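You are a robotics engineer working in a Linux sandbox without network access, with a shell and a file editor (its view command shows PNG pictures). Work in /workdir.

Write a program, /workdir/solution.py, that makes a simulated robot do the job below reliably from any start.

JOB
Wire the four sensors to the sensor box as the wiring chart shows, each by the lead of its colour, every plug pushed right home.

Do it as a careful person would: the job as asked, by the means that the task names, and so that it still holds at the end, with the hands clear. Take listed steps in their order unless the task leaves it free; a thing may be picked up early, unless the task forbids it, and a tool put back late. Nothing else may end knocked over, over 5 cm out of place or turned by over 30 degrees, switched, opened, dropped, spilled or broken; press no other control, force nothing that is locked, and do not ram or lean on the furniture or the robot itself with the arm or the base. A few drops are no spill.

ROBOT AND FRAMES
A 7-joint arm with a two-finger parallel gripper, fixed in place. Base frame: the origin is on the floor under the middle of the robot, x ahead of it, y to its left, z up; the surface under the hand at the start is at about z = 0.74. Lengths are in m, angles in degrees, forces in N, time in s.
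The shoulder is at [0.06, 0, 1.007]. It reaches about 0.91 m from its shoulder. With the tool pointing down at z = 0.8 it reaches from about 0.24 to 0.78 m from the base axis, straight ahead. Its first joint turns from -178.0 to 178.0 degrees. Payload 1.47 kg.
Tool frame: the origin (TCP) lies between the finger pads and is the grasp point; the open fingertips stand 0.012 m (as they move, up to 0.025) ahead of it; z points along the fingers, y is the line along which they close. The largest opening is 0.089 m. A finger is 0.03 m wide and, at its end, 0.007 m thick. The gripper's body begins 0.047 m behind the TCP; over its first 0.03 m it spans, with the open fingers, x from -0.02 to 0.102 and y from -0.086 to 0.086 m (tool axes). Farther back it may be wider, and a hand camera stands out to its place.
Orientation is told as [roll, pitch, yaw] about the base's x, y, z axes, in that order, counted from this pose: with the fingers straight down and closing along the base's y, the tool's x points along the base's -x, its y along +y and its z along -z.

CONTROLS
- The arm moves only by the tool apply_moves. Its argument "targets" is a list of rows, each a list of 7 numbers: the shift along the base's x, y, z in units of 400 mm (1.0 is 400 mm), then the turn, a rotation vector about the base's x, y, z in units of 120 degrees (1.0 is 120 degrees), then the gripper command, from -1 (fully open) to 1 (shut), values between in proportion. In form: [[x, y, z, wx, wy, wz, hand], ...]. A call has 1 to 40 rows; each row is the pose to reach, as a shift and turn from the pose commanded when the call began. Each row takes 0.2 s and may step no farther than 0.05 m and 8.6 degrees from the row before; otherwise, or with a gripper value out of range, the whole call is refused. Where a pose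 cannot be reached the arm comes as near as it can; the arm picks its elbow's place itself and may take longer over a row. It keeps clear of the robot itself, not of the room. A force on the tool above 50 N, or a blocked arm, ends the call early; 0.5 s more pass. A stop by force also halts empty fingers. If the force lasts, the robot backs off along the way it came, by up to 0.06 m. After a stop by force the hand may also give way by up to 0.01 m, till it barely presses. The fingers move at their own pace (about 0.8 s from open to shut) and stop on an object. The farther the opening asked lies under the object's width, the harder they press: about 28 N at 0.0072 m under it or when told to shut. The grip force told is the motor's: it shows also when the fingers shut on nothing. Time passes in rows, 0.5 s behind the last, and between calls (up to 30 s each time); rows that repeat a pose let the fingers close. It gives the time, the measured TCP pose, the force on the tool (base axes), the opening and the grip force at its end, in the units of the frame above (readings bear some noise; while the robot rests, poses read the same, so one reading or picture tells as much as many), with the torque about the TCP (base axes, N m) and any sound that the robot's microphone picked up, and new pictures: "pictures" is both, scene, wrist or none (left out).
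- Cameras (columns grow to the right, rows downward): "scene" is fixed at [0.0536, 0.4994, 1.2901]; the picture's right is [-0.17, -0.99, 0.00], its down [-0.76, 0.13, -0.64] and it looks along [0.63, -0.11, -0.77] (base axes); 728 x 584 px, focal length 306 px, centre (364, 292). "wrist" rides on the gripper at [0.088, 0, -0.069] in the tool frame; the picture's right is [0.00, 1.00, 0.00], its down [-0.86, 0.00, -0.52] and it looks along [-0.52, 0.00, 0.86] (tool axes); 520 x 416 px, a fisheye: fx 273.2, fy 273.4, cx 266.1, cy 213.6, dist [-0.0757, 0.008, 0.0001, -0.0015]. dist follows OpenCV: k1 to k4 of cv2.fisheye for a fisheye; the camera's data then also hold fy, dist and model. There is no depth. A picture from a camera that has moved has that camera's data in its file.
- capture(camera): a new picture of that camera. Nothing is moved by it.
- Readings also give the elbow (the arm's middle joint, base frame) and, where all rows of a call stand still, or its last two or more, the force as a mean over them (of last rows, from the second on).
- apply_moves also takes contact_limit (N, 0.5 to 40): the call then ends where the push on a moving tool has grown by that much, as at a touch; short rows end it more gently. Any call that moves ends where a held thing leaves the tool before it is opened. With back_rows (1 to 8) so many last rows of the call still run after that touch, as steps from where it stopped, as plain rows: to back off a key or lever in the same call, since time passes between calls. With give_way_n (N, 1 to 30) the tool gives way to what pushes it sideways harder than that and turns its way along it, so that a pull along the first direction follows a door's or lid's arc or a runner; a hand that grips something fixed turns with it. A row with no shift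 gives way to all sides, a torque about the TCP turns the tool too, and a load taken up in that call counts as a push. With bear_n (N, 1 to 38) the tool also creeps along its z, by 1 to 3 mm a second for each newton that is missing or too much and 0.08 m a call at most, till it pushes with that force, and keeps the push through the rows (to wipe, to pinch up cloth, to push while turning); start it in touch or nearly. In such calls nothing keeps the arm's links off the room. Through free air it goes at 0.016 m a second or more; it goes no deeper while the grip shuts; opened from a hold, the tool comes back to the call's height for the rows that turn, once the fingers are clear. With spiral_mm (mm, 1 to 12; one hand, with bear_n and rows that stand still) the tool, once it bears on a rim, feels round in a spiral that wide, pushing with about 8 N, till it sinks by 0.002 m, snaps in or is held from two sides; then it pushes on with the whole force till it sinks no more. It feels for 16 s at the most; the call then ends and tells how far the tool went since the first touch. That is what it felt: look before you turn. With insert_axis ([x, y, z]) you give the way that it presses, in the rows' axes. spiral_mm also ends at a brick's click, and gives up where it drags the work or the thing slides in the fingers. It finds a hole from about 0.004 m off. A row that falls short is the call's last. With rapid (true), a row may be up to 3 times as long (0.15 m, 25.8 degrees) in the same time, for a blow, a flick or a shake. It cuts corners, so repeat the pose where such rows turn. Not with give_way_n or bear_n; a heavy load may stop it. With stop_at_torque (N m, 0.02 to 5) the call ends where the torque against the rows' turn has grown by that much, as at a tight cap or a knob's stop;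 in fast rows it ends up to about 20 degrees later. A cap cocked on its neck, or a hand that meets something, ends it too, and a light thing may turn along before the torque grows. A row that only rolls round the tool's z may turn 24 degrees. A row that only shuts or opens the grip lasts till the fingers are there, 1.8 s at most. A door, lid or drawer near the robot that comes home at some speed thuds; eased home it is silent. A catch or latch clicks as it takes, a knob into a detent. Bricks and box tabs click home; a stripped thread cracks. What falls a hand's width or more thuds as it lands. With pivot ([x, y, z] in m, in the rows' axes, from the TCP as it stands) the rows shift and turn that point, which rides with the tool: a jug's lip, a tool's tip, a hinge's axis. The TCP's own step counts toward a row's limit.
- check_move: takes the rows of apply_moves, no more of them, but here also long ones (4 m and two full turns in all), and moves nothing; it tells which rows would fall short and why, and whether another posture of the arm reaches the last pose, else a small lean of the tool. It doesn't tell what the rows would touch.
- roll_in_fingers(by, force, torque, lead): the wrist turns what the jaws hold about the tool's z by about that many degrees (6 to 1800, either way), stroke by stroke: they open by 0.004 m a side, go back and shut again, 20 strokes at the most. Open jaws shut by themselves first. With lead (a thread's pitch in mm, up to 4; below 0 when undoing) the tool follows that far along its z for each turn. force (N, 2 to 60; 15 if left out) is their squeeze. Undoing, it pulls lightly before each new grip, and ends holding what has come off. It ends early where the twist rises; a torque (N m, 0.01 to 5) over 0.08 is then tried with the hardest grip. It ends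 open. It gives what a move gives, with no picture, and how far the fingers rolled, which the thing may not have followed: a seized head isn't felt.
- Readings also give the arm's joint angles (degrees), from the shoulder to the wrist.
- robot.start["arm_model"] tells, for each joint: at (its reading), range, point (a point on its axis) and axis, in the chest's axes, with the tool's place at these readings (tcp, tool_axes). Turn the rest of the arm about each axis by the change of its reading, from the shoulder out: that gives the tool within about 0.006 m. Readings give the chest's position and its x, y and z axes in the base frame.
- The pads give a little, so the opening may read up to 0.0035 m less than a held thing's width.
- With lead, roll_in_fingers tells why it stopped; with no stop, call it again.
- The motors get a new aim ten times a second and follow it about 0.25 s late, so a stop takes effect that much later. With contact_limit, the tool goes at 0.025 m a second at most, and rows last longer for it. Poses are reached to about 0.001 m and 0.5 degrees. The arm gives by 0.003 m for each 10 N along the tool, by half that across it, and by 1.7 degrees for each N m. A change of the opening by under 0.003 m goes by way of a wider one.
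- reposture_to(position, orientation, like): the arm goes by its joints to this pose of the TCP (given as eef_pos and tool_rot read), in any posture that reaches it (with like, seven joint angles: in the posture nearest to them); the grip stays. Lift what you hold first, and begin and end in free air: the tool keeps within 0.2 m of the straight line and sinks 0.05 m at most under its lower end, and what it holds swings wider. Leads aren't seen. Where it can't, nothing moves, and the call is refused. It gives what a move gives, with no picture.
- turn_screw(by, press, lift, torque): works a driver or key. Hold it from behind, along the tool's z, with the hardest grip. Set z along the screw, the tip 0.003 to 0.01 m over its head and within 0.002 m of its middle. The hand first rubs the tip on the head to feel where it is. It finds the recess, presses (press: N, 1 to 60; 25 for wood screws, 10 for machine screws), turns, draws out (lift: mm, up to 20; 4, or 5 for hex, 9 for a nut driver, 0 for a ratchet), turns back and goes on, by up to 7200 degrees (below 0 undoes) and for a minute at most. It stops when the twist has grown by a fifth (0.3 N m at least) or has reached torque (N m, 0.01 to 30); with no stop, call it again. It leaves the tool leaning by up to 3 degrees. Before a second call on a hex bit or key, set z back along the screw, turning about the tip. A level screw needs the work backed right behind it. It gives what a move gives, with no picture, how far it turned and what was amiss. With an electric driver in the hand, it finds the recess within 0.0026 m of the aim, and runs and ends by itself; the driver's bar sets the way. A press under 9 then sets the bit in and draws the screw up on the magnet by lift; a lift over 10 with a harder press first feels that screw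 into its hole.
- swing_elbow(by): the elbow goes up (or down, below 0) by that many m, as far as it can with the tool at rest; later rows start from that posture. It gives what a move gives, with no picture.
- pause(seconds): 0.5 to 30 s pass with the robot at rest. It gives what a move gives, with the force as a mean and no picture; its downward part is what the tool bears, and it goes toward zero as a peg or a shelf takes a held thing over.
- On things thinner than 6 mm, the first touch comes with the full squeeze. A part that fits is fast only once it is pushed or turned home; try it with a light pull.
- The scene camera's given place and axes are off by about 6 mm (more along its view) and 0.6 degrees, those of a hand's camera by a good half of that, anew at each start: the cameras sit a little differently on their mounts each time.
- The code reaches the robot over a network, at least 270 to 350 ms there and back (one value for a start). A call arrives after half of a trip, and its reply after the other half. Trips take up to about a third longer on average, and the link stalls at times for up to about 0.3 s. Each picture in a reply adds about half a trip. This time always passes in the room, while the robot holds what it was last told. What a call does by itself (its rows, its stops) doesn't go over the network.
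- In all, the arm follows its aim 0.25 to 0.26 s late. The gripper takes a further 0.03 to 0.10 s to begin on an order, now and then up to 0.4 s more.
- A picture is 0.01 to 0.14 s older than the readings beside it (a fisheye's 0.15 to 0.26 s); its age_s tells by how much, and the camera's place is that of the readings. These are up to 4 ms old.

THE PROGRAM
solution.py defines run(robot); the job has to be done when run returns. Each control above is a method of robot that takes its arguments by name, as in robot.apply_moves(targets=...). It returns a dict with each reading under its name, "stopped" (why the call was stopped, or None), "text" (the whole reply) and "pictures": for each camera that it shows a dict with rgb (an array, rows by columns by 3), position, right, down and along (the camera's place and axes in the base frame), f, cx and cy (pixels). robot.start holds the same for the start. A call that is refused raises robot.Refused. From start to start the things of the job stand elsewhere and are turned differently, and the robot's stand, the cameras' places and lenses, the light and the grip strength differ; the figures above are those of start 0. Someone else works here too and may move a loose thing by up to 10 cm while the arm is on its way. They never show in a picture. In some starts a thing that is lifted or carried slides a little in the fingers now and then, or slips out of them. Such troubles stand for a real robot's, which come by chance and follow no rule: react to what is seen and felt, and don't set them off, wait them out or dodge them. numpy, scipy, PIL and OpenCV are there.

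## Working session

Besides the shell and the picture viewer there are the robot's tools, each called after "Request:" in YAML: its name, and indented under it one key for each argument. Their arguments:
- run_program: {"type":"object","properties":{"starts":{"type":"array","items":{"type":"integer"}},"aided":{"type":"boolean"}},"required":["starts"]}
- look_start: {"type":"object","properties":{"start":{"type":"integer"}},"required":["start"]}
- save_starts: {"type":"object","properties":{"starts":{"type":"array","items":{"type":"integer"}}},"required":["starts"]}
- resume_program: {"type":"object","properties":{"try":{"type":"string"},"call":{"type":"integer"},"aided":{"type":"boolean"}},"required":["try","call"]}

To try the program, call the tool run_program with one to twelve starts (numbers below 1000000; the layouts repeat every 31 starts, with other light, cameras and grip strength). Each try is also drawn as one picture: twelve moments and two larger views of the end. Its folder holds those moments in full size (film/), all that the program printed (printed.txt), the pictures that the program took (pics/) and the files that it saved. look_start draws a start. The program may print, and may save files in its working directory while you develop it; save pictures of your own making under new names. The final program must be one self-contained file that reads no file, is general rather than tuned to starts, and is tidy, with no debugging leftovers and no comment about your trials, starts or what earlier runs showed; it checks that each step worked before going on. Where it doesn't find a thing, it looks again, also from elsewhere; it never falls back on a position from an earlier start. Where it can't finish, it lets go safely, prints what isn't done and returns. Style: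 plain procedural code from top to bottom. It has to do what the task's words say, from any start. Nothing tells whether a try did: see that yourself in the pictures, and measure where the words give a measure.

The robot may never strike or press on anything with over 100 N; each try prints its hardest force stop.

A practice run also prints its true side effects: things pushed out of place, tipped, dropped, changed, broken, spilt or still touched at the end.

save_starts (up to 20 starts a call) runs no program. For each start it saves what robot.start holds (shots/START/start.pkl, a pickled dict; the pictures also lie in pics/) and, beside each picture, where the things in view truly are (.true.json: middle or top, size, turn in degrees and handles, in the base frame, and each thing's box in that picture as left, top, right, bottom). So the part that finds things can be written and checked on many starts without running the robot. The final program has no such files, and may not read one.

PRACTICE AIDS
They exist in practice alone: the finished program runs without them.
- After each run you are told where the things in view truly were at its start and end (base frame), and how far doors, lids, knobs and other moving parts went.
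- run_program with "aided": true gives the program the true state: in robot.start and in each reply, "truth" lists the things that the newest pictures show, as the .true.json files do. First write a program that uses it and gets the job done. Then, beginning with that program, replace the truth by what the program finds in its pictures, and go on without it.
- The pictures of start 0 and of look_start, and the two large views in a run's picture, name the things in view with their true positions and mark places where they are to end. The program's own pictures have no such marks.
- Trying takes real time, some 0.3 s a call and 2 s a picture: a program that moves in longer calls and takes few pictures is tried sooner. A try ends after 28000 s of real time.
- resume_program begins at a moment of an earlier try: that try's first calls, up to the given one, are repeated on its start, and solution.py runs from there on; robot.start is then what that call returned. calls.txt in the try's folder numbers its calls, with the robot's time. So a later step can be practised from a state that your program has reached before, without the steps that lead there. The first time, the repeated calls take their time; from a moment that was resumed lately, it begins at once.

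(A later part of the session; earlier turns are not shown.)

Request:
run_program:
  starts: [107,75,108,114,115,113,116,102,99,94]

```text
start 107: the program ran to its end; ended at 1278 s after 531 calls; force stops 0; side effects: none; picture: runs/024_start107/film.png
truly, at the start (base frame, m): green lead middle [0.583, 0.2, 0.747]; green plug middle [0.497, 0.293, 0.747], turned 46.0 degrees; green plug middle [0.54, 0.312, 0.748], turned -16.0 degrees; yellow lead middle [0.516, 0.169, 0.743]; yellow plug middle [0.4, 0.225, 0.747], turned 60.0 degrees; yellow plug middle [0.424, 0.255, 0.747], turned 57.0 degrees; purple lead middle [0.301, 0.408, 0.743]; purple plug middle [0.412, 0.344, 0.747], turned 72.0 degrees; purple plug middle [0.428, 0.387, 0.747], turned 73.0 degrees; orange lead middle [0.184, 0.527, 0.743]; orange plug middle [0.292, 0.459, 0.747], turned 71.0 degrees; orange plug middle [0.309, 0.502, 0.747], turned 69.0 degrees
truly, at the end (base frame, m): green lead middle [0.294, 0.429, 0.766]; green plug middle [0.459, 0.415, 0.78], turned -41.0 degrees; green plug middle [0.278, 0.596, 0.78], turned -43.0 degrees; yellow lead middle [0.282, 0.417, 0.759]; yellow plug middle [0.338, 0.536, 0.78], turned -50.0 degrees; yellow plug middle [0.399, 0.475, 0.78], turned 138.0 degrees; purple lead middle [0.432, 0.267, 0.761]; purple plug middle [0.55, 0.323, 0.78], turned 84.0 degrees; purple plug middle [0.488, 0.385, 0.78], turned 130.0 degrees; orange lead middle [0.441, 0.282, 0.767]; orange plug middle [0.61, 0.264, 0.78], turned -42.0 degrees; orange plug middle [0.429, 0.445, 0.781], turned -35.0 degrees; blue case middle [0.679, 0.078, 0.748], turned -42.0 degrees; orange case middle [0.764, 0.163, 0.748], turned -49.0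 degrees
truly, parts that move: brown mailer left inner wall turns from 90 (shut) to 0 (open) degrees: -0 at the start, -0 to -0 on the way, -0 at the end; brown mailer left wall top turns from 90 (shut) to 0 (open) degrees: -0 at the start, -0 to -0 on the way, -0 at the end
0 yellow FLOW [  88. -199.    6.] 104 0.0 
1 yellow BOX 1 [  86. -100.    6.] -50 0.0 
2 purple AIR [ 55. -71.   6.] -59 0.0 
3 purple BOX 4 [-16. -62.   6.] 31 0.0 
4 cable orange [-196.  -81.    4.] 0.027 0.5
   aside [149. -82.   0.] -25
5 cable green [252. -95.   3.] 0.098 3.1
   aside [-155.  -58.    0.] 0
6 green DOOR [-39. -98.   7.] 68 0.0 
7 green BOX 3 [-89. -49.   6.] -20 0.0 
   peck 0 -1.2
8 orange BOX 2 [  33. -165.    3.] -93 2.6 R
   peck 0 -4.6
9 press [3] [(3, (0.2, 0.64), 0.0089)]
10 orange TRAY [ 252. -125.    5.] -65 0.0 
11 press [0, 1, 2, 3, 4, 5, 6, 7] []
   press 1 [ 0.9  7.5 -1.5] 11.2 False
   press 4 [ 0.7  9.2 -1.1] 10.8 False
12 All four sensors are wired to the box.
[-0.3, -0.7, -0.4, -0.1, -0.7, 0.1, 0.1, 0.0] [10.9, 11.2, 11.1, 11.3, 10.8, 11.2, 11.1, 10.9]
cpu 84

start 75: the program ran to its end; ended at 1171 s after 445 calls; force stops 0; side effects: none; picture: runs/024_start75/film.png
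truly, at the start (base frame, m): green lead middle [0.619, 0.086, 0.743]; green plug middle [0.526, 0.174, 0.747], turned -147.0 degrees; green plug middle [0.563, 0.201, 0.747], turned 38.0 degrees; yellow lead middle [0.526, 0.028, 0.743]; yellow plug middle [0.433, 0.116, 0.747], turned 40.0 degrees; yellow plug middle [0.471, 0.143, 0.747], turned 37.0 degrees; purple lead middle [0.29, 0.308, 0.743]; purple plug middle [0.341, 0.192, 0.747], turned 35.0 degrees; purple plug middle [0.38, 0.217, 0.747], turned -148.0 degrees; orange lead middle [0.254, 0.443, 0.743]; orange plug middle [0.327, 0.339, 0.747], turned 45.0 degrees; orange plug middle [0.353, 0.364, 0.747], turned 43.0 degrees; wiring chart middle [0.618, 0.547, 0.873], turned -53.0 degrees
truly, at the end (base frame, m): green lead middle [0.328, 0.322, 0.769]; green plug middle [0.313, 0.49, 0.78], turned -69.0 degrees; green plug middle [0.494, 0.309, 0.78], turned -148.0 degrees; yellow lead middle [0.315, 0.313, 0.763]; yellow plug middle [0.373, 0.43, 0.78], turned 165.0 degrees; yellow plug middle [0.435, 0.368, 0.78], turned 138.0 degrees; purple lead middle [0.469, 0.161, 0.758]; purple plug middle [0.585, 0.218, 0.78], turned 141.0 degrees; purple plug middle [0.524, 0.279, 0.78], turned 131.0 degrees; orange lead middle [0.48, 0.171, 0.765]; orange plug middle [0.646, 0.157, 0.78], turned -40.0 degrees; orange plug middle [0.465, 0.338, 0.78], turned 133.0 degrees; blue case middle [0.714, -0.028, 0.748], turned -42.0 degrees; orange case middle [0.799, 0.057, 0.748], turned -49.0 degrees
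truly, parts that move: brown mailer left inner wall turns from 90 (shut) to 0 (open) degrees: -0 at the start, -0 to -0 on the way, -0 at the end; brown mailer left outer wall turns from 90 (shut) to 0 (open) degrees: -0 at the start, -0 to -0 on the way, -0 at the end; brown mailer left wall top turns from 90 (shut) to 0 (open) degrees: -0 at the start, -0 to -0 on the way, -0 at the end
0 yellow FLOW [  88. -191.    6.] 81 0.0 
1 yellow BOX 1 [ -3. -80.   6.] -25 0.0 
2 green DOOR [113. -86.   7.] 86 0.0 
3 green BOX 3 [ 24. -86.   7.] -44 0.0 
4 purple BOX 4 [  26. -184.    6.] -107 1.5 
   peck 0 -1.2
5 purple AIR [230. -57.   5.] -26 0.0 
6 orange TRAY [ -92. -113.    6.] -90 0.3 
   snagged
   carry stopped stopped in row 8: the force on the tool changed by [-127. -112.  184.]
   aside [123. -84.   0.] 0
7 orange BOX 2 [-73. -26.   6.] -43 0.0 
   nose (0, 0, 0) [4.1 0.2 1.5]
8 orange TRAY [ 241. -100.    6.] -49 0.0 
9 press [0, 1, 2, 3, 4, 5, 6, 7] []
10 All four sensors are wired to the box.
[-0.1, -0.4, -0.0, 0.0, -0.1, 1.1, 0.7, 0.3] [10.6, 10.9, 11.4, 11.1, 10.6, 11.1, 11.2, 11.3]
cpu 85

start 108: the program ran to its end; ended at 1197 s after 444 calls; force stops 0; side effects: none; picture: runs/024_start108/film.png
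truly, at the start (base frame, m): green lead middle [0.541, 0.33, 0.744]; green plug middle [0.46, 0.401, 0.747], turned -121.0 degrees; green plug middle [0.483, 0.441, 0.747], turned 60.0 degrees; yellow lead middle [0.56, 0.266, 0.743]; yellow plug middle [0.433, 0.278, 0.747], turned 81.0 degrees; yellow plug middle [0.445, 0.322, 0.748], turned -14.0 degrees; purple lead middle [0.174, 0.51, 0.743]; purple plug middle [0.27, 0.424, 0.747], turned 60.0 degrees; purple plug middle [0.294, 0.463, 0.747], turned 61.0 degrees; orange lead middle [0.232, 0.572, 0.743]; orange plug middle [0.344, 0.51, 0.747], turned 73.0 degrees; orange plug middle [0.359, 0.553, 0.747], turned 72.0 degrees; blue case middle [0.679, 0.148, 0.748], turned -42.0 degrees
truly, at the end (base frame, m): green lead middle [0.286, 0.514, 0.765]; green plug middle [0.278, 0.667, 0.78], turned -64.0 degrees; green plug middle [0.459, 0.486, 0.78], turned -103.0 degrees; yellow lead middle [0.284, 0.488, 0.758]; yellow plug middle [0.338, 0.607, 0.78], turned 164.0 degrees; yellow plug middle [0.399, 0.545, 0.78], turned 170.0 degrees; purple lead middle [0.429, 0.341, 0.761]; purple plug middle [0.55, 0.395, 0.78], turned -41.0 degrees; purple plug middle [0.489, 0.456, 0.78], turned 132.0 degrees; orange lead middle [0.445, 0.35, 0.76]; orange plug middle [0.61, 0.335, 0.78], turned -32.0 degrees; orange plug middle [0.429, 0.515, 0.78], turned -132.0 degrees; blue case middle [0.679, 0.148, 0.748], turned -42.0 degrees; orange case middle [0.764, 0.233, 0.748], turned -49.0 degrees
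truly, parts that move: brown mailer left inner wall turns from 90 (shut) to 0 (open) degrees: -0 at the start, -0 to -0 on the way, -0 at the end; brown mailer left wall top turns from 90 (shut) to 0 (open) degrees: -0 at the start, -0 to -0 on the way, -0 at the end
0 yellow FLOW [ 126. -195.    6.] 119 0.0 
1 yellow BOX 1 [ 27. -76.   5.] -32 0.0 
2 orange TRAY [-54. -69.   7.] -64 2.1 
   slide -25 
3 orange BOX 2 [ 30. -94.   7.] 42 0.0 
4 cable green [ 78. -95.   3.] 0.06 1.4
   aside [ 20. -54.   0.] 0
5 green DOOR [ 35. -50.   6.] 56 0.0 
6 green BOX 3 [-109. -103.    5.] -33 1.1 
7 purple AIR [ -37. -169.    6.] -73 6.0 
   slide 35 stopped
   no nose 0.0142
   no snap 0.014349225571024906
8 purple BOX 4 [ 80. -34.   6.] 23 0.0 
9 purple AIR [170. -29.   6.] -7 1.0 
10 press [0, 1, 2, 3, 4, 5, 6, 7] []
11 All four sensors are wired to the box.
[-0.4, -0.3, -0.0, -0.4, -0.6, 0.3, 0.6, -0.1] [11.1, 11.2, 11.1, 11.1, 11.2, 11.3, 11.3, 11.2]
cpu 83

start 114: the program ran to its end; ended at 868 s after 256 calls; force stops 0; side effects: st orange lead a on the floor; st orange lead b on the floor; picture: runs/024_start114/film.png
truly, at the start (base frame, m): green lead middle [0.558, 0.286, 0.743]; green plug middle [0.45, 0.356, 0.747], turned -134.0 degrees; green plug middle [0.481, 0.39, 0.747], turned 48.0 degrees; yellow lead middle [0.434, 0.32, 0.743]; yellow plug middle [0.386, 0.41, 0.747], turned 52.0 degrees; yellow plug middle [0.415, 0.446, 0.747], turned 51.0 degrees; purple lead middle [0.172, 0.57, 0.743]; purple plug middle [0.23, 0.456, 0.747], turned 39.0 degrees; purple plug middle [0.267, 0.484, 0.747], turned 40.0 degrees; orange lead middle [0.247, 0.603, 0.743]; orange plug middle [0.326, 0.503, 0.747], turned 51.0 degrees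; orange plug middle [0.357, 0.537, 0.747], turned 50.0 degrees
truly, at the end (base frame, m): green lead middle [0.294, 0.5, 0.761]; green plug middle [0.278, 0.667, 0.78], turned -32.0 degrees; green plug middle [0.459, 0.486, 0.78], turned -28.0 degrees; yellow lead middle [0.293, 0.495, 0.782]; yellow plug middle [0.4, 0.545, 0.78], turned 116.0 degrees; yellow plug middle [0.338, 0.607, 0.78], turned 135.0 degrees; purple lead middle [0.432, 0.337, 0.761]; purple plug middle [0.55, 0.395, 0.78], turned -44.0 degrees; purple plug middle [0.489, 0.456, 0.78], turned 19.0 degrees; orange lead middle [0.193, 0.524, 0.005]; orange plug middle [0.094, 0.458, 0.01], turned -143.0 degrees; blue case middle [0.679, 0.148, 0.748], turned -42.0 degrees
truly, parts that move: brown mailer left inner wall turns from 90 (shut) to 0 (open) degrees: -0 at the start, -0 to -0 on the way, -0 at the end; brown mailer left wall top turns from 90 (shut) to 0 (open) degrees: -0 at the start, -0 to -0 on the way, -0 at the end
0 green DOOR [  78. -116.    7.] 92 0.0 
   slide -10 
1 green BOX 3 [-15. -88.   6.] -39 0.0 
2 purple BOX 4 [ -88. -158.    7.] -97 0.0 
   slide 5 
3 purple AIR [219. -80.   7.] -34 0.0 
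4 yellow BOX 1 [  -4. -124.    7.] 94 0.0 
   snagged
5 yellow FLOW [-273.  -96.    3.] -15 0.0 
6 cable orange [-175. -106.    5.] 0.061 2.9
   aside [ 92. -96.   0.] 0
7 cable orange [ -79. -228.    8.] 0.034 0.2
   aside [-122.   53.    0.] 50
8 orange BOX 2 [-274. -120.    7.] 46 0.0 
   carry stopped stopped in row 18: the force on the tool changed b [-249. -108.  395.]
   aside [  5. -49.   0.] 50
9 nothing to grip
10 nothing to grip
11 nothing to grip
12 nothing to grip
13 Not finished: no loose lead was found where it can be gripped. Without a plug: BOX 2, TRAY.
cpu 94

start 115: the program ran to its end; ended at 1909 s after 714 calls; force stops 0; side effects: none; picture: runs/024_start115/film.png
truly, at the start (base frame, m): green lead middle [0.524, 0.25, 0.744]; green plug middle [0.483, 0.371, 0.747], turned 6.0 degrees; green plug middle [0.528, 0.379, 0.747], turned 11.0 degrees; yellow lead middle [0.524, 0.204, 0.745]; yellow plug middle [0.424, 0.279, 0.747], turned -138.0 degrees; yellow plug middle [0.454, 0.315, 0.748], turned -125.0 degrees; purple lead middle [0.265, 0.543, 0.745]; purple plug middle [0.335, 0.437, 0.747], turned -137.0 degrees; purple plug middle [0.368, 0.467, 0.747], turned -135.0 degrees; orange lead middle [0.339, 0.506, 0.743]; orange plug middle [0.409, 0.399, 0.747], turned 47.0 degrees; orange plug middle [0.443, 0.431, 0.747], turned 45.0 degrees
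truly, at the end (base frame, m): green lead middle [0.364, 0.428, 0.769]; green plug middle [0.529, 0.415, 0.78], turned 130.0 degrees; green plug middle [0.348, 0.596, 0.78], turned -43.0 degrees; yellow lead middle [0.37, 0.405, 0.76]; yellow plug middle [0.409, 0.536, 0.78], turned 139.0 degrees; yellow plug middle [0.47, 0.474, 0.78], turned 140.0 degrees; purple lead middle [0.497, 0.275, 0.757]; purple plug middle [0.621, 0.324, 0.78], turned 4.0 degrees; purple plug middle [0.559, 0.385, 0.779], turned -169.0 degrees; orange lead middle [0.524, 0.335, 0.78]; orange plug middle [0.681, 0.264, 0.78], turned 134.0 degrees; orange plug middle [0.5, 0.444, 0.78], turned 135.0 degrees; blue case middle [0.75, 0.078, 0.748], turned -42.0 degrees; orange case middle [0.834, 0.163, 0.748], turned -49.0 degrees
truly, parts that move: brown mailer left inner wall turns from 90 (shut) to 0 (open) degrees: -0 at the start, -0 to -0 on the way, -0 at the end; brown mailer left wall top turns from 90 (shut) to 0 (open) degrees: -0 at the start, -0 to -0 on the way, -0 at the end
0 purple BOX 4 [-104.  -93.    6.] -89 2.2 
   short 0.0044
1 yellow FLOW [  15. -186.    6.] 87 0.0 
2 afresh yellow
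   pulled [ -0.9 -24.7   0.3] 0.0145
3 yellow BOX 1 [  13. -100.    7.] -41 1.4 
4 cable purple [-184.  -92.    6.] 0.029 0.5
   aside [ 126. -102.    0.] 0
5 purple BOX 4 [  6. -98.   3.] -55 0.6 
   slide 14 
6 purple AIR [178. -51.   6.] -25 0.0 
7 cable orange [-109.  -65.    4.] 0.027 0.6
   aside [ 238. -129.    0.] 0
8 orange BOX 2 [  37. -109.   11.] -41 0.4 
   snagged
   no hole [-0.4 -4.1 -4.5]
   aside [-197.  -17.    0.] 50
9 orange BOX 2 [ 195. -219.   11.] -131 0.0 
   peck 0 -4.6
10 press [3] [(3, (-1.0, 0.66), 0.0078)]
11 orange TRAY [ 344. -178.    5.] -83 0.0 
12 cable green [  71. -167.    3.] 0.085 2.4
   cable width 0.0 5.0
13 cable green [  73. -184.    3.] 0.099 2.9
   aside [-155.   14.    0.] 50
   held back
14 cable green [  31. -118.    9.] 0.026 0.2
   aside [-215.    5.    0.] 50
   held back
15 green DOOR [-60. -36.  45.] 7 2.2 
   slide 35 stopped
   carry stopped None [-236.  -83.  103.]
16 cable green [  17. -117.    7.] 0.026 0.2
   aside [-199.    2.    0.] 50
17 green BOX 3 [-237.  -62.    6.] 43 0.0 
18 green DOOR [-186.  -56.    6.] 30 2.6 R
19 press [0, 1, 2, 3, 4, 5, 6, 7] []
   press 5 [ 0.5 -2.  -2.2] 11.3 False
20 All four sensors are wired to the box.
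[0.4, 0.4, -0.0, 0.2, -0.5, -0.0, 0.3, 0.3] [11.8, 11.8, 11.3, 11.1, 11.4, 11.3, 11.4, 11.5]
cpu 160

start 113: the program ran to its end; ended at 1171 s after 455 calls; force stops 0; side effects: none; picture: runs/024_start113/film.png
truly, at the start (base frame, m): green lead middle [0.694, 0.113, 0.745]; green plug middle [0.631, 0.224, 0.747], turned 21.0 degrees; green plug middle [0.678, 0.242, 0.747], turned 13.0 degrees; yellow lead middle [0.706, 0.085, 0.745]; yellow plug middle [0.578, 0.111, 0.748], turned 66.0 degrees; yellow plug middle [0.601, 0.154, 0.748], turned -19.0 degrees; purple lead middle [0.303, 0.418, 0.745]; purple plug middle [0.377, 0.311, 0.748], turned -66.0 degrees; purple plug middle [0.399, 0.34, 0.748], turned 16.0 degrees; orange lead middle [0.396, 0.354, 0.743]; orange plug middle [0.496, 0.273, 0.747], turned -119.0 degrees; orange plug middle [0.518, 0.314, 0.747], turned 60.0 degrees
truly, at the end (base frame, m): green lead middle [0.438, 0.357, 0.761]; green plug middle [0.419, 0.525, 0.78], turned -49.0 degrees; green plug middle [0.6, 0.344, 0.78], turned 161.0 degrees; yellow lead middle [0.413, 0.359, 0.766]; yellow plug middle [0.479, 0.465, 0.78], turned 138.0 degrees; yellow plug middle [0.541, 0.404, 0.78], turned 180.0 degrees; purple lead middle [0.57, 0.201, 0.76]; purple plug middle [0.691, 0.253, 0.78], turned -41.0 degrees; purple plug middle [0.63, 0.315, 0.78], turned -44.0 degrees; orange lead middle [0.586, 0.207, 0.765]; orange plug middle [0.752, 0.193, 0.78], turned 138.0 degrees; orange plug middle [0.571, 0.374, 0.78], turned 119.0 degrees; blue case middle [0.82, 0.007, 0.748], turned -42.0 degrees; orange case middle [0.905, 0.092, 0.748], turned -49.0 degrees
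truly, parts that move: brown mailer left inner wall turns from 90 (shut) to 0 (open) degrees: -0 at the start, -0 to -0 on the way, -0 at the end; brown mailer left wall top turns from 90 (shut) to 0 (open) degrees: -0 at the start, -0 to -0 on the way, -0 at the end
0 yellow BOX 1 [ 131. -161.    6.] 113 0.0 
1 yellow FLOW [-213.  -30.    7.] 15 1.0 
2 purple BOX 4 [ -91. -160.    6.] -95 0.0 
   snagged
   carry stopped stopped in row 9: the force on the tool changed by [-127. -125.  221.]
   aside [143. -69.   0.] 0
3 purple BOX 4 [  41. -206.    5.] -112 0.0 
   peck 0 -2.9
4 purple AIR [199. -91.   7.] -36 0.0 
5 orange BOX 2 [ 11. -89.   6.] -75 0.0 
6 orange TRAY [275. -59.   8.] -54 0.0 
7 cable green [192. -82.   3.] 0.043 0.9
   aside [-130. -106.    0.] 25
8 green DOOR [ -21. -141.    3.] 65 0.0 
9 green BOX 3 [ 34. -59.   6.] -48 0.0 
10 press [0, 1, 2, 3, 4, 5, 6, 7] []
11 All four sensors are wired to the box.
[0.5, 0.4, 0.4, 0.3, 0.1, 1.0, 0.7, 0.3] [10.8, 10.8, 11.4, 11.1, 11.0, 10.9, 11.0, 11.0]
cpu 86

start 116: the program ran to its end; ended at 1207 s after 450 calls; force stops 0; side effects: none; picture: runs/024_start116/film.png
truly, at the start (base frame, m): green lead middle [0.499, 0.219, 0.744]; green plug middle [0.402, 0.303, 0.747], turned -137.0 degrees; green plug middle [0.427, 0.322, 0.747], turned -134.0 degrees; yellow lead middle [0.467, 0.165, 0.744]; yellow plug middle [0.348, 0.205, 0.747], turned 65.0 degrees; yellow plug middle [0.357, 0.228, 0.747], turned 71.0 degrees; purple lead middle [0.251, 0.425, 0.752]; purple plug middle [0.333, 0.339, 0.747], turned -135.0 degrees; purple plug middle [0.366, 0.373, 0.747], turned 45.0 degrees; orange lead middle [0.125, 0.521, 0.743]; orange plug middle [0.232, 0.451, 0.747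], turned -130.0 degrees; orange plug middle [0.25, 0.493, 0.747], turned 69.0 degrees; blue case middle [0.608, 0.078, 0.748], turned -42.0 degrees; orange case middle [0.693, 0.163, 0.748], turned -49.0 degrees; brown mailer left inner wall middle [0.692, 0.016, 0.741], turned to -0.0 degrees (shut 90.0, open 0.0); brown mailer left wall top middle [0.714, -0.005, 0.741], turned to -0.0 degrees (shut 90.0, open 0.0)
truly, at the end (base frame, m): green lead middle [0.221, 0.432, 0.759]; green plug middle [0.207, 0.596, 0.78], turned 141.0 degrees; green plug middle [0.388, 0.415, 0.78], turned -150.0 degrees; yellow lead middle [0.213, 0.418, 0.758]; yellow plug middle [0.267, 0.536, 0.78], turned 134.0 degrees; yellow plug middle [0.329, 0.474, 0.78], turned -47.0 degrees; purple lead middle [0.364, 0.267, 0.757]; purple plug middle [0.418, 0.385, 0.78], turned -45.0 degrees; purple plug middle [0.48, 0.324, 0.78], turned 133.0 degrees; orange lead middle [0.374, 0.278, 0.764]; orange plug middle [0.54, 0.263, 0.78], turned 131.0 degrees; orange plug middle [0.359, 0.445, 0.78], turned -36.0 degrees; blue case middle [0.608, 0.078, 0.748], turned -42.0 degrees; orange case middle [0.693, 0.163, 0.748], turned -49.0 degrees
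truly, parts that move: brown mailer left inner wall turns from 90 (shut) to 0 (open) degrees: -0 at the start, -0 to -0 on the way, -0 at the end; brown mailer left wall top turns from 90 (shut) to 0 (open) degrees: -0 at the start, -0 to -0 on the way, -0 at the end
0 green DOOR [ 83. -84.   8.] 88 0.0 
1 cable green [ -57. -135.    6.] 0.035 0.5
   aside [  1. -60.   0.] -25
2 green BOX 3 [  31. -164.    7.] -72 0.0 
3 purple AIR [ 33. -39.   8.] -79 6.4 R
   slide -25 
   nose (-0.02, -0.03, 0.01) [1.  1.7 0.6]
4 purple BOX 4 [114. -91.   5.] 8 1.6 
5 orange BOX 2 [-108.  -48.    6.] -66 1.0 
6 orange TRAY [ 221. -108.    6.] -55 2.3 
7 cable yellow [ 121. -127.    5.] 0.026 0.3
   aside [-116.  -26.    0.] 0
8 yellow BOX 1 [ -40. -224.    3.] 136 0.0 
9 yellow FLOW [-161.  -20.    7.] 9 1.0 
10 press [0, 1, 2, 3, 4, 5, 6, 7] []
11 All four sensors are wired to the box.
[0.5, -0.2, 0.4, 0.1, -0.1, 0.8, 0.3, 0.3] [11.2, 11.5, 11.2, 11.7, 11.0, 11.0, 10.9, 11.2]
cpu 85

start 102: the program ran to its end; ended at 1123 s after 433 calls; force stops 1, the hardest at 50 N; side effects: none; picture: runs/024_start102/film.png
truly, at the start (base frame, m): green lead middle [0.502, 0.261, 0.745]; green plug middle [0.416, 0.353, 0.747], turned -146.0 degrees; green plug middle [0.45, 0.381, 0.747], turned -146.0 degrees; yellow lead middle [0.486, 0.189, 0.745]; yellow plug middle [0.368, 0.244, 0.747], turned 53.0 degrees; yellow plug middle [0.397, 0.279, 0.747], turned 55.0 degrees; purple lead middle [0.232, 0.421, 0.743]; purple plug middle [0.3, 0.312, 0.747], turned 43.0 degrees; purple plug middle [0.334, 0.343, 0.747], turned 45.0 degrees; orange lead middle [0.257, 0.586, 0.743]; orange plug middle [0.296, 0.464, 0.747], turned 30.0 degrees; orange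 plug middle [0.337, 0.486, 0.747], turned 29.0 degrees
truly, at the end (base frame, m): green lead middle [0.292, 0.431, 0.757]; green plug middle [0.278, 0.596, 0.78], turned 134.0 degrees; green plug middle [0.458, 0.415, 0.779], turned 118.0 degrees; yellow lead middle [0.283, 0.415, 0.768]; yellow plug middle [0.338, 0.536, 0.78], turned -45.0 degrees; yellow plug middle [0.399, 0.474, 0.78], turned -45.0 degrees; purple lead middle [0.433, 0.266, 0.761]; purple plug middle [0.55, 0.324, 0.78], turned 92.0 degrees; purple plug middle [0.489, 0.385, 0.78], turned 129.0 degrees; orange lead middle [0.445, 0.279, 0.76]; orange plug middle [0.61, 0.264, 0.78], turned 89.0 degrees; orange plug middle [0.429, 0.445, 0.78], turned 133.0 degrees; blue case middle [0.679, 0.078, 0.748], turned -42.0 degrees; orange case middle [0.764, 0.163, 0.748], turned -49.0 degrees
truly, parts that move: brown mailer left inner wall turns from 90 (shut) to 0 (open) degrees: -0 at the start, -0 to -0 on the way, -0 at the end; brown mailer left wall top turns from 90 (shut) to 0 (open) degrees: -0 at the start, -0 to -0 on the way, -0 at the end
0 green DOOR [  8. -86.   7.] 79 0.0 
1 green BOX 3 [  6. -93.   7.] -56 0.0 
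2 orange TRAY [-104. -105.    6.] -107 0.0 
3 orange BOX 2 [154. -44.  10.] 23 0.0 
4 yellow BOX 1 [  40. -155.    7.] 138 0.4 
   slide -15 
5 yellow FLOW [-160.  -46.    7.] 22 1.0 
6 purple AIR [   7. -193.    6.] -90 0.0 
7 purple BOX 4 [  39. -127.    7.] 48 6.5 R
   width 0.0033
8 purple BOX 4 [ 16. -56.   7.] 39 0.1 
   carry stopped stopped in row 4: the force on the tool changed by [ 39. -85.  80.]
   aside [53. -2.  0.] 0
9 purple BOX 4 [ 69. -58.   7.] 34 0.0 
10 press [0, 1, 2, 3, 4, 5, 6, 7] []
11 All four sensors are wired to the box.
[-0.4, -0.1, -0.4, -0.4, -0.9, 0.6, 0.5, -0.2] [11.4, 11.4, 11.2, 11.3, 10.8, 11.4, 11.4, 11.1]
cpu 83

start 99: the program ran to its end; ended at 1173 s after 448 calls; force stops 0; side effects: none; picture: runs/024_start99/film.png
truly, at the start (base frame, m): green lead middle [0.602, 0.065, 0.745]; green plug middle [0.53, 0.171, 0.748], turned -141.0 degrees; green plug middle [0.573, 0.189, 0.747], turned -157.0 degrees; yellow lead middle [0.537, 0.102, 0.743]; yellow plug middle [0.423, 0.154, 0.747], turned 52.0 degrees; yellow plug middle [0.447, 0.195, 0.747], turned 153.0 degrees; purple lead middle [0.215, 0.372, 0.743]; purple plug middle [0.276, 0.259, 0.747], turned 40.0 degrees; purple plug middle [0.312, 0.288, 0.747], turned -149.0 degrees; orange lead middle [0.354, 0.441, 0.743]; orange plug middle [0.401, 0.331, 0.747], turned 20.0 degrees; orange plug middle [0.445, 0.346, 0.747], turned 20.0 degrees
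truly, at the end (base frame, m): green lead middle [0.363, 0.289, 0.761]; green plug middle [0.349, 0.455, 0.78], turned 139.0 degrees; green plug middle [0.529, 0.274, 0.78], turned 136.0 degrees; yellow lead middle [0.349, 0.28, 0.76]; yellow plug middle [0.409, 0.394, 0.78], turned -132.0 degrees; yellow plug middle [0.47, 0.333, 0.78], turned 138.0 degrees; purple lead middle [0.502, 0.127, 0.76]; purple plug middle [0.621, 0.182, 0.78], turned 77.0 degrees; purple plug middle [0.559, 0.244, 0.78], turned 134.0 degrees; orange lead middle [0.519, 0.134, 0.766]; orange plug middle [0.681, 0.122, 0.78], turned 95.0 degrees; orange plug middle [0.5, 0.303, 0.78], turned 134.0 degrees; blue case middle [0.75, -0.064, 0.748], turned -42.0 degrees; orange case middle [0.834, 0.021, 0.748], turned -49.0 degrees
truly, parts that move: brown mailer left inner wall turns from 90 (shut) to 0 (open) degrees: -0 at the start, -0 to -0 on the way, -0 at the end; brown mailer left wall top turns from 90 (shut) to 0 (open) degrees: -0 at the start, -0 to -0 on the way, -0 at the end
0 green DOOR [ 68. -81.   6.] 72 0.8 
   slide 15 
1 green BOX 3 [ -39. -160.    5.] -57 0.0 
   peck 0 2.2
2 press [4] [(4, (-1.4, 0.61), 0.0084)]
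3 purple AIR [-122. -208.    6.] -95 0.0 
4 purple BOX 4 [ 72. -27.   6.] 13 0.0 
5 cable orange [-291.  -43.    4.] 0.156 5.5
   drag to [-325. -110.    0.]
6 orange TRAY [-117.  -99.    6.] -96 0.0 
7 orange BOX 2 [109. -27.   7.] 0 1.0 
8 yellow FLOW [   3. -179.    7.] 95 0.0 
   slide 10 
9 yellow BOX 1 [-86. -34.   6.] -2 0.0 
10 press [0, 1, 2, 3, 4, 5, 6, 7] []
11 All four sensors are wired to the box.
[-0.5, -0.2, -0.1, -0.3, -0.7, 1.6, 1.4, -0.2] [11.6, 11.6, 11.5, 11.3, 11.2, 11.6, 11.2, 11.1]
cpu 81

start 94: the program ran to its end; ended at 1272 s after 485 calls; force stops 0; side effects: none; picture: runs/024_start94/film.png
truly, at the start (base frame, m): green lead middle [0.654, 0.123, 0.744]; green plug middle [0.602, 0.238, 0.747], turned -163.0 degrees; green plug middle [0.635, 0.25, 0.747], turned -164.0 degrees; yellow lead middle [0.578, 0.131, 0.745]; yellow plug middle [0.472, 0.199, 0.747], turned -132.0 degrees; yellow plug middle [0.499, 0.234, 0.747], turned -135.0 degrees; purple lead middle [0.307, 0.457, 0.743]; purple plug middle [0.346, 0.335, 0.747], turned 29.0 degrees; purple plug middle [0.387, 0.357, 0.747], turned -154.0 degrees; orange lead middle [0.485, 0.406, 0.743]; orange plug middle [0.551, 0.296, 0.747], turned 44.0 degrees; orange plug middle [0.586, 0.326, 0.747], turned 42.0 degrees
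truly, at the end (base frame, m): green lead middle [0.434, 0.357, 0.769]; green plug middle [0.419, 0.525, 0.78], turned -50.0 degrees; green plug middle [0.6, 0.344, 0.781], turned -148.0 degrees; yellow lead middle [0.414, 0.358, 0.764]; yellow plug middle [0.479, 0.465, 0.78], turned 138.0 degrees; yellow plug middle [0.541, 0.404, 0.78], turned 139.0 degrees; purple lead middle [0.573, 0.198, 0.761]; purple plug middle [0.692, 0.253, 0.78], turned -42.0 degrees; purple plug middle [0.63, 0.315, 0.78], turned -45.0 degrees; orange lead middle [0.586, 0.207, 0.768]; orange plug middle [0.752, 0.193, 0.781], turned 121.0 degrees; orange plug middle [0.571, 0.374, 0.78], turned 136.0 degrees; blue case middle [0.82, 0.007, 0.748], turned -42.0 degrees; orange case middle [0.905, 0.092, 0.748], turned -49.0 degrees
truly, parts that move: brown mailer left inner wall turns from 90 (shut) to 0 (open) degrees: -0 at the start, -0 to -0 on the way, -0 at the end; brown mailer left wall top turns from 90 (shut) to 0 (open) degrees: -0 at the start, -0 to -0 on the way, -0 at the end
0 yellow FLOW [   6. -212.    7.] 93 0.0 
1 afresh yellow
   pulled [ -2.4 -25.2   0.7] 0.0149
2 yellow BOX 1 [  7. -73.   8.] -32 0.0 
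3 purple BOX 4 [-120. -176.    7.] -111 2.0 
   snagged
   carry stopped stopped in row 9: the force on the tool changed by [-152. -129.  210.]
   aside [119. -65.   0.] 0
4 orange TRAY [ 51. -63.   8.] -90 6.1 R
   short 0.0056
5 purple BOX 4 [   4. -176.    5.] -72 0.0 
   peck 0 -1.2
6 purple AIR [209. -48.   7.] -26 0.0 
7 orange TRAY [ 51. -64.   9.] -90 6.4 R
   nose (0, 0, 0) [-2.9  0.1 -1.1]
8 orange BOX 2 [-16. -97.   7.] 45 0.0 
9 green BOX 3 [ 96. -33.   7.] 12 0.1 
10 green DOOR [-118.  -27.    5.] 12 4.0 R
11 press [0, 1, 2, 3, 4, 5, 6, 7] []
12 All four sensors are wired to the box.
[-0.6, -0.9, -0.4, -0.7, -0.9, 0.4, -0.1, 0.0] [10.7, 10.3, 10.8, 10.7, 11.0, 11.0, 10.6, 10.9]
cpu 107
```

```bash
cd /workdir && ls && wc -l src/*.py && cp -r src src_024 && cat build.sh && cat src/10_head.py src/20_motion.py
```

```text
build.sh
cal0.pkl
cal0.py
col.py
dev.py
devtail.py
droptail.py
exp_tail.py
final_017.py
kin.py
mkres.py
mkstep.py
mot.py
pics
rp.py
runs
scenes.log
shots
sol.py
sol_old.py
solution.py
src
src_012
src_014
src_015
src_016
src_017
src_018
src_019
src_020
src_022
start0
t.py
t2.py
t3.py
t4.py
t_row.py
v
  137 src/10_head.py
   99 src/20_motion.py
  154 src/30_camera.py
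  179 src/40_row.py
   58 src/45_chart.py
  201 src/50_plugs.py
  344 src/60_plan.py
  307 src/70_act.py
  113 src/90_run.py
 1592 total
#!/bin/bash
cd /workdir; cat src/*.py > sol.py
if [ "$1" = final ]; then grep -v '# dev$' sol.py > solution.py; else (echo "import numpy; numpy.set_printoptions(legacy='1.25')"; cat sol.py devtail.py) > solution.py; fi
python3 -c "import solution"
"""Wire four sensors to the sensor box as the wiring chart shows.

The hand camera finds the row of devices, calibrates its own mount on the
sockets and reads the chart. Then each plug is found, gripped from above with
the camera over its nose, measured in the fingers and pushed home. A lead's
first plug is lifted till the lead hangs, so that its second plug can be landed
on a clear spot. At the end every plug is pressed once more and looked at.

Row coordinates are (right, into the devices, up), from the point of the bench
under the middle of the box's face.
"""
import itertools
from collections import Counter
from types import SimpleNamespace

import cv2
import numpy as np
from scipy import ndimage
from scipy.optimize import least_squares, linear_sum_assignment
from scipy.spatial.distance import cdist
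from scipy.spatial.transform import Rotation

UP = np.array([0.0, 0.0, 1.0])
BENCH_Z = 0.74

# The hand, in the tool frame.
TOOL_AT_ZERO = np.diag([-1.0, 1.0, -1.0])
CAMERA = np.array([0.088, 0.0, -0.069])
FULL_OPENING = 0.0888
WORK_OPENING = 0.026
CABLE_OPENING = 0.018
PUSH_OPENING = 0.010
FINGER_END = 0.0232
FINGER_HALF_WIDTH = 0.015

# The devices, in row coordinates. Sockets are numbered from left to right.
SOCKET_PLACES = np.array([-0.235, -0.150, -0.063, -0.021, 0.021, 0.063, 0.150, 0.235])
SOCKET_HEIGHT = 0.040
NUMBER_HEIGHT = 0.066
SENSOR_SOCKETS = (0, 1, 6, 7)
SENSOR_COLOURS = ((205, 60, 55), (65, 105, 205), (50, 50, 52), (232, 228, 225))
BOX_SOCKETS = (2, 3, 4, 5)
SOCKET_NAMES = ("DOOR", "FLOW", "BOX 1", "BOX 2", "BOX 3", "BOX 4", "AIR", "TRAY")
DEVICE_BLOCKS = (
    [((-0.088, 0.0, 0.0), (0.088, 0.060, 0.080))]
    + [((s - 0.022, 0.0, 0.0), (s + 0.022, 0.050, 0.078)) for s in SOCKET_PLACES[list(SENSOR_SOCKETS)]]
    + [((-0.245, 0.008, 0.078), (-0.225, 0.042, 0.114)), ((-0.159, -0.005, 0.078), (-0.141, 0.055, 0.107)),
       ((0.136, 0.011, 0.078), (0.164, 0.039, 0.106)), ((0.227, 0.017, 0.078), (0.243, 0.033, 0.118))]
)

# A plug, by the distance back from its tip.
NOSE_END, COLLAR_END, BODY_END, PLUG_END, STIFF_END = 0.010, 0.021, 0.045, 0.054, 0.075
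BODY_MIDDLE = 0.033
SEATED_DEPTH, DEEP_ENOUGH = 0.010, 0.009
NOSE_RADIUS, BODY_RADIUS = 0.004, 0.0074
CABLE_LENGTH, HALF_LEAD = 0.41, 0.23
LYING_HEIGHT = 0.0076

# The lowest corner of the fingers grips this far behind the tip and under the axis.
GRIP_BACK, GRIP_UNDER = 0.043, 0.006
STAND_OFF = np.array([0.0, -0.05, 0.04])

# Where the nose is tried on a socket, across and up in mm.
PECKS = ((0, 0.5), (0, 2.2), (0, -1.2), (1.5, 0.5), (-1.5, 0.5), (0, 3.9), (0, -2.9), (0, 5.6), (0, -4.6))

# A hanging lead's lower plug is this far behind the hand. A harder pull in N could loosen a plug that is in.
HANG_BEHIND = 0.065
PULL_LIMIT = 4
HOME_FORCE = 16

# The camera's places and leans for looking over the bench, and how they are shifted to look from elsewhere.
LOOKOUTS = (((-0.13, -0.19, 0.30), 20), ((0.0, -0.08, 0.32), 8), ((0.13, -0.19, 0.30), 20))
ELSEWHERE = ((0, 0, 0), (-0.08, -0.03, 0.03), (0.08, -0.03, 0.03), (0, 0.03, -0.04), (0, -0.05, 0.05))
ROUNDS = 45

# Colours as they look where the bench looks like BENCH_RGB, and the hue tolerance in degrees.
BENCH_RGB = np.array([190.0, 180.0, 160.0])
LEADS = {
    "green": ((73, 153, 92), 28),
    "yellow": ((235, 197, 63), 17),
    "purple": ((133, 88, 178), 20),
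    "orange": ((237, 117, 57), 15),
}


class GiveUp(Exception):
    """The job cannot be carried on."""


# ---------------------------------------------------------------- geometry

def unit(v):
    return v / np.linalg.norm(v, axis=-1, keepdims=True)


def level(heading):
    """The horizontal unit vector at this heading in degrees."""
    return np.array([np.cos(np.radians(heading)), np.sin(np.radians(heading)), 0.0])


def heading_of(v):
    return float(np.degrees(np.arctan2(v[1], v[0])))


def wrap(angle):
    return (angle + 180.0) % 360.0 - 180.0


def hand_axes(heading, lean, roll=0.0):
    """Tool axes with the camera's side toward the heading and the fingers leaning that way."""
    turn = Rotation.from_euler("ZXY", [heading, roll, -lean], degrees=True)
    return turn.as_matrix() @ np.diag([1.0, -1.0, -1.0])


def make_row(origin, heading):
    ahead = level(heading)
    return SimpleNamespace(origin=np.asarray(origin, float), heading=heading,
                           axes=np.column_stack([np.cross(ahead, UP), ahead, UP]))


def from_row(row, points):
    return row.origin + np.asarray(points, float) @ row.axes.T


def to_row(row, points):
    return (np.asarray(points, float) - row.origin) @ row.axes


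def block_corners(low, high):
    return np.array([[x, y, z] for x in (low[0], high[0]) for y in (low[1], high[1]) for z in (low[2], high[2])])


def block_distance(points, low, high):
    """Signed distance of points from an axis-parallel block."""
    out = np.maximum(np.asarray(low) - points, points - np.asarray(high))
    return np.linalg.norm(np.maximum(out, 0), axis=-1) + np.minimum(out.max(-1), 0)


# ------------------------------------------------------------------ motion

def tool_pose(job):
    """The measured place and axes of the tool."""
    turn = Rotation.from_euler("xyz", job.reading["tool_rot"], degrees=True)
    return np.array(job.reading["eef_pos"], float), turn.as_matrix() @ TOOL_AT_ZERO


def force_on_tool(job):
    return np.array(job.reading.get("mean force", job.reading["ft_force"]), float)


def send(job, steps, **options):
    """Run rows of (shift, rotation vector in degrees); True unless the robot stopped early."""
    hand = float(np.clip(1 - 2 * job.opening / FULL_OPENING, -1, 1))
    rows = [[*map(float, shift / 0.4), *map(float, turn / 120), hand] for shift, turn in steps]
    job.reading = job.robot.apply_moves(targets=rows, **options)
    job.snapped = job.snapped or "snap" in str(job.reading.get("heard", ""))
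    return job.reading["stopped"] is None


def shift(job, by, step=0.03, hold=1, **options):
    """Move the commanded pose straight by this vector."""
    count = int(np.clip(np.ceil(np.linalg.norm(by) / step), 1, 40 - hold))
    shares = [k / count for k in range(1, count + 1)] + [1.0] * hold
    return send(job, [(share * np.asarray(by, float), np.zeros(3)) for share in shares], **options)


def rows_through(job, poses, step, turn_step):
    """Rows from the present pose through these (place, axes) poses."""
    start, start_axes = tool_pose(job)
    last, last_axes = start, start_axes
    steps = []
    for place, axes in poses:
        turn = Rotation.from_matrix(axes @ last_axes.T).as_rotvec(degrees=True)
        count = int(np.ceil(max(np.linalg.norm(place - last) / step, np.linalg.norm(turn) / turn_step, 1)))
        for share in np.arange(1, count + 1) / count:
            between = Rotation.from_rotvec(turn * share, degrees=True).as_matrix() @ last_axes
            steps.append((last + (place - last) * share - start,
                          Rotation.from_matrix(between @ start_axes.T).as_rotvec(degrees=True)))
        last, last_axes = place, axes
    return steps


def move(job, poses, step=0.04, turn_step=8.0, hold=1, pictures="none", **options):
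    """Move through (place, axes) poses; True unless the robot stopped early."""
    while True:
        steps = rows_through(job, poses[:1], step, turn_step)
        taken = 1
        while taken < len(poses) and len(rows_through(job, poses[:taken + 1], step, turn_step)) + hold <= 40:
            taken += 1
            steps = rows_through(job, poses[:taken], step, turn_step)
        if len(steps) + hold > 40:
            steps, taken = steps[:30], 0
        poses = poses[taken:]
        if not poses:
            return send(job, steps + steps[-1:] * hold, pictures=pictures, **options)
        if not send(job, steps, **options):
            return False


def set_opening(job, opening, rows=3, **options):
    job.opening = opening
    shift(job, np.zeros(3), hold=rows - 1, **options)


def reposture(job, place, axes):
    """Go by the joints to a pose, with the elbow up; False where the robot refuses."""
    bearing = heading_of(place)
    wrist = float(np.clip(wrap(bearing - heading_of(axes[:, 0])), -170, 170))
    angles = Rotation.from_matrix(axes @ TOOL_AT_ZERO.T).as_euler("xyz", degrees=True)
    try:
        job.reading = job.robot.reposture_to(position=[float(x) for x in place],
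                                             orientation=[float(x) for x in angles],
                                             like=[bearing, 0.0, 0.0, 125.0, 0.0, 30.0, wrist])
    except job.robot.Refused:
        return False
    return True


def go_by_joints(job, place, axes):
    if not reposture(job, place, axes):
        move(job, [(place, axes)])


def turn_between(first, second, place):
    """The turn from one heading of the hand to another that the wrist can make near this place."""
    bearing = heading_of(place)
    return wrap(second - bearing) - wrap(first - bearing)


def settle(job, place, axes, within=0.0004):
    """Correct the small error left after a move."""
    move(job, [(place, axes)], hold=2)
    for _ in range(3):
        error = place - tool_pose(job)[0]
        if np.linalg.norm(error) > within:
            shift(job, error, hold=1)
```

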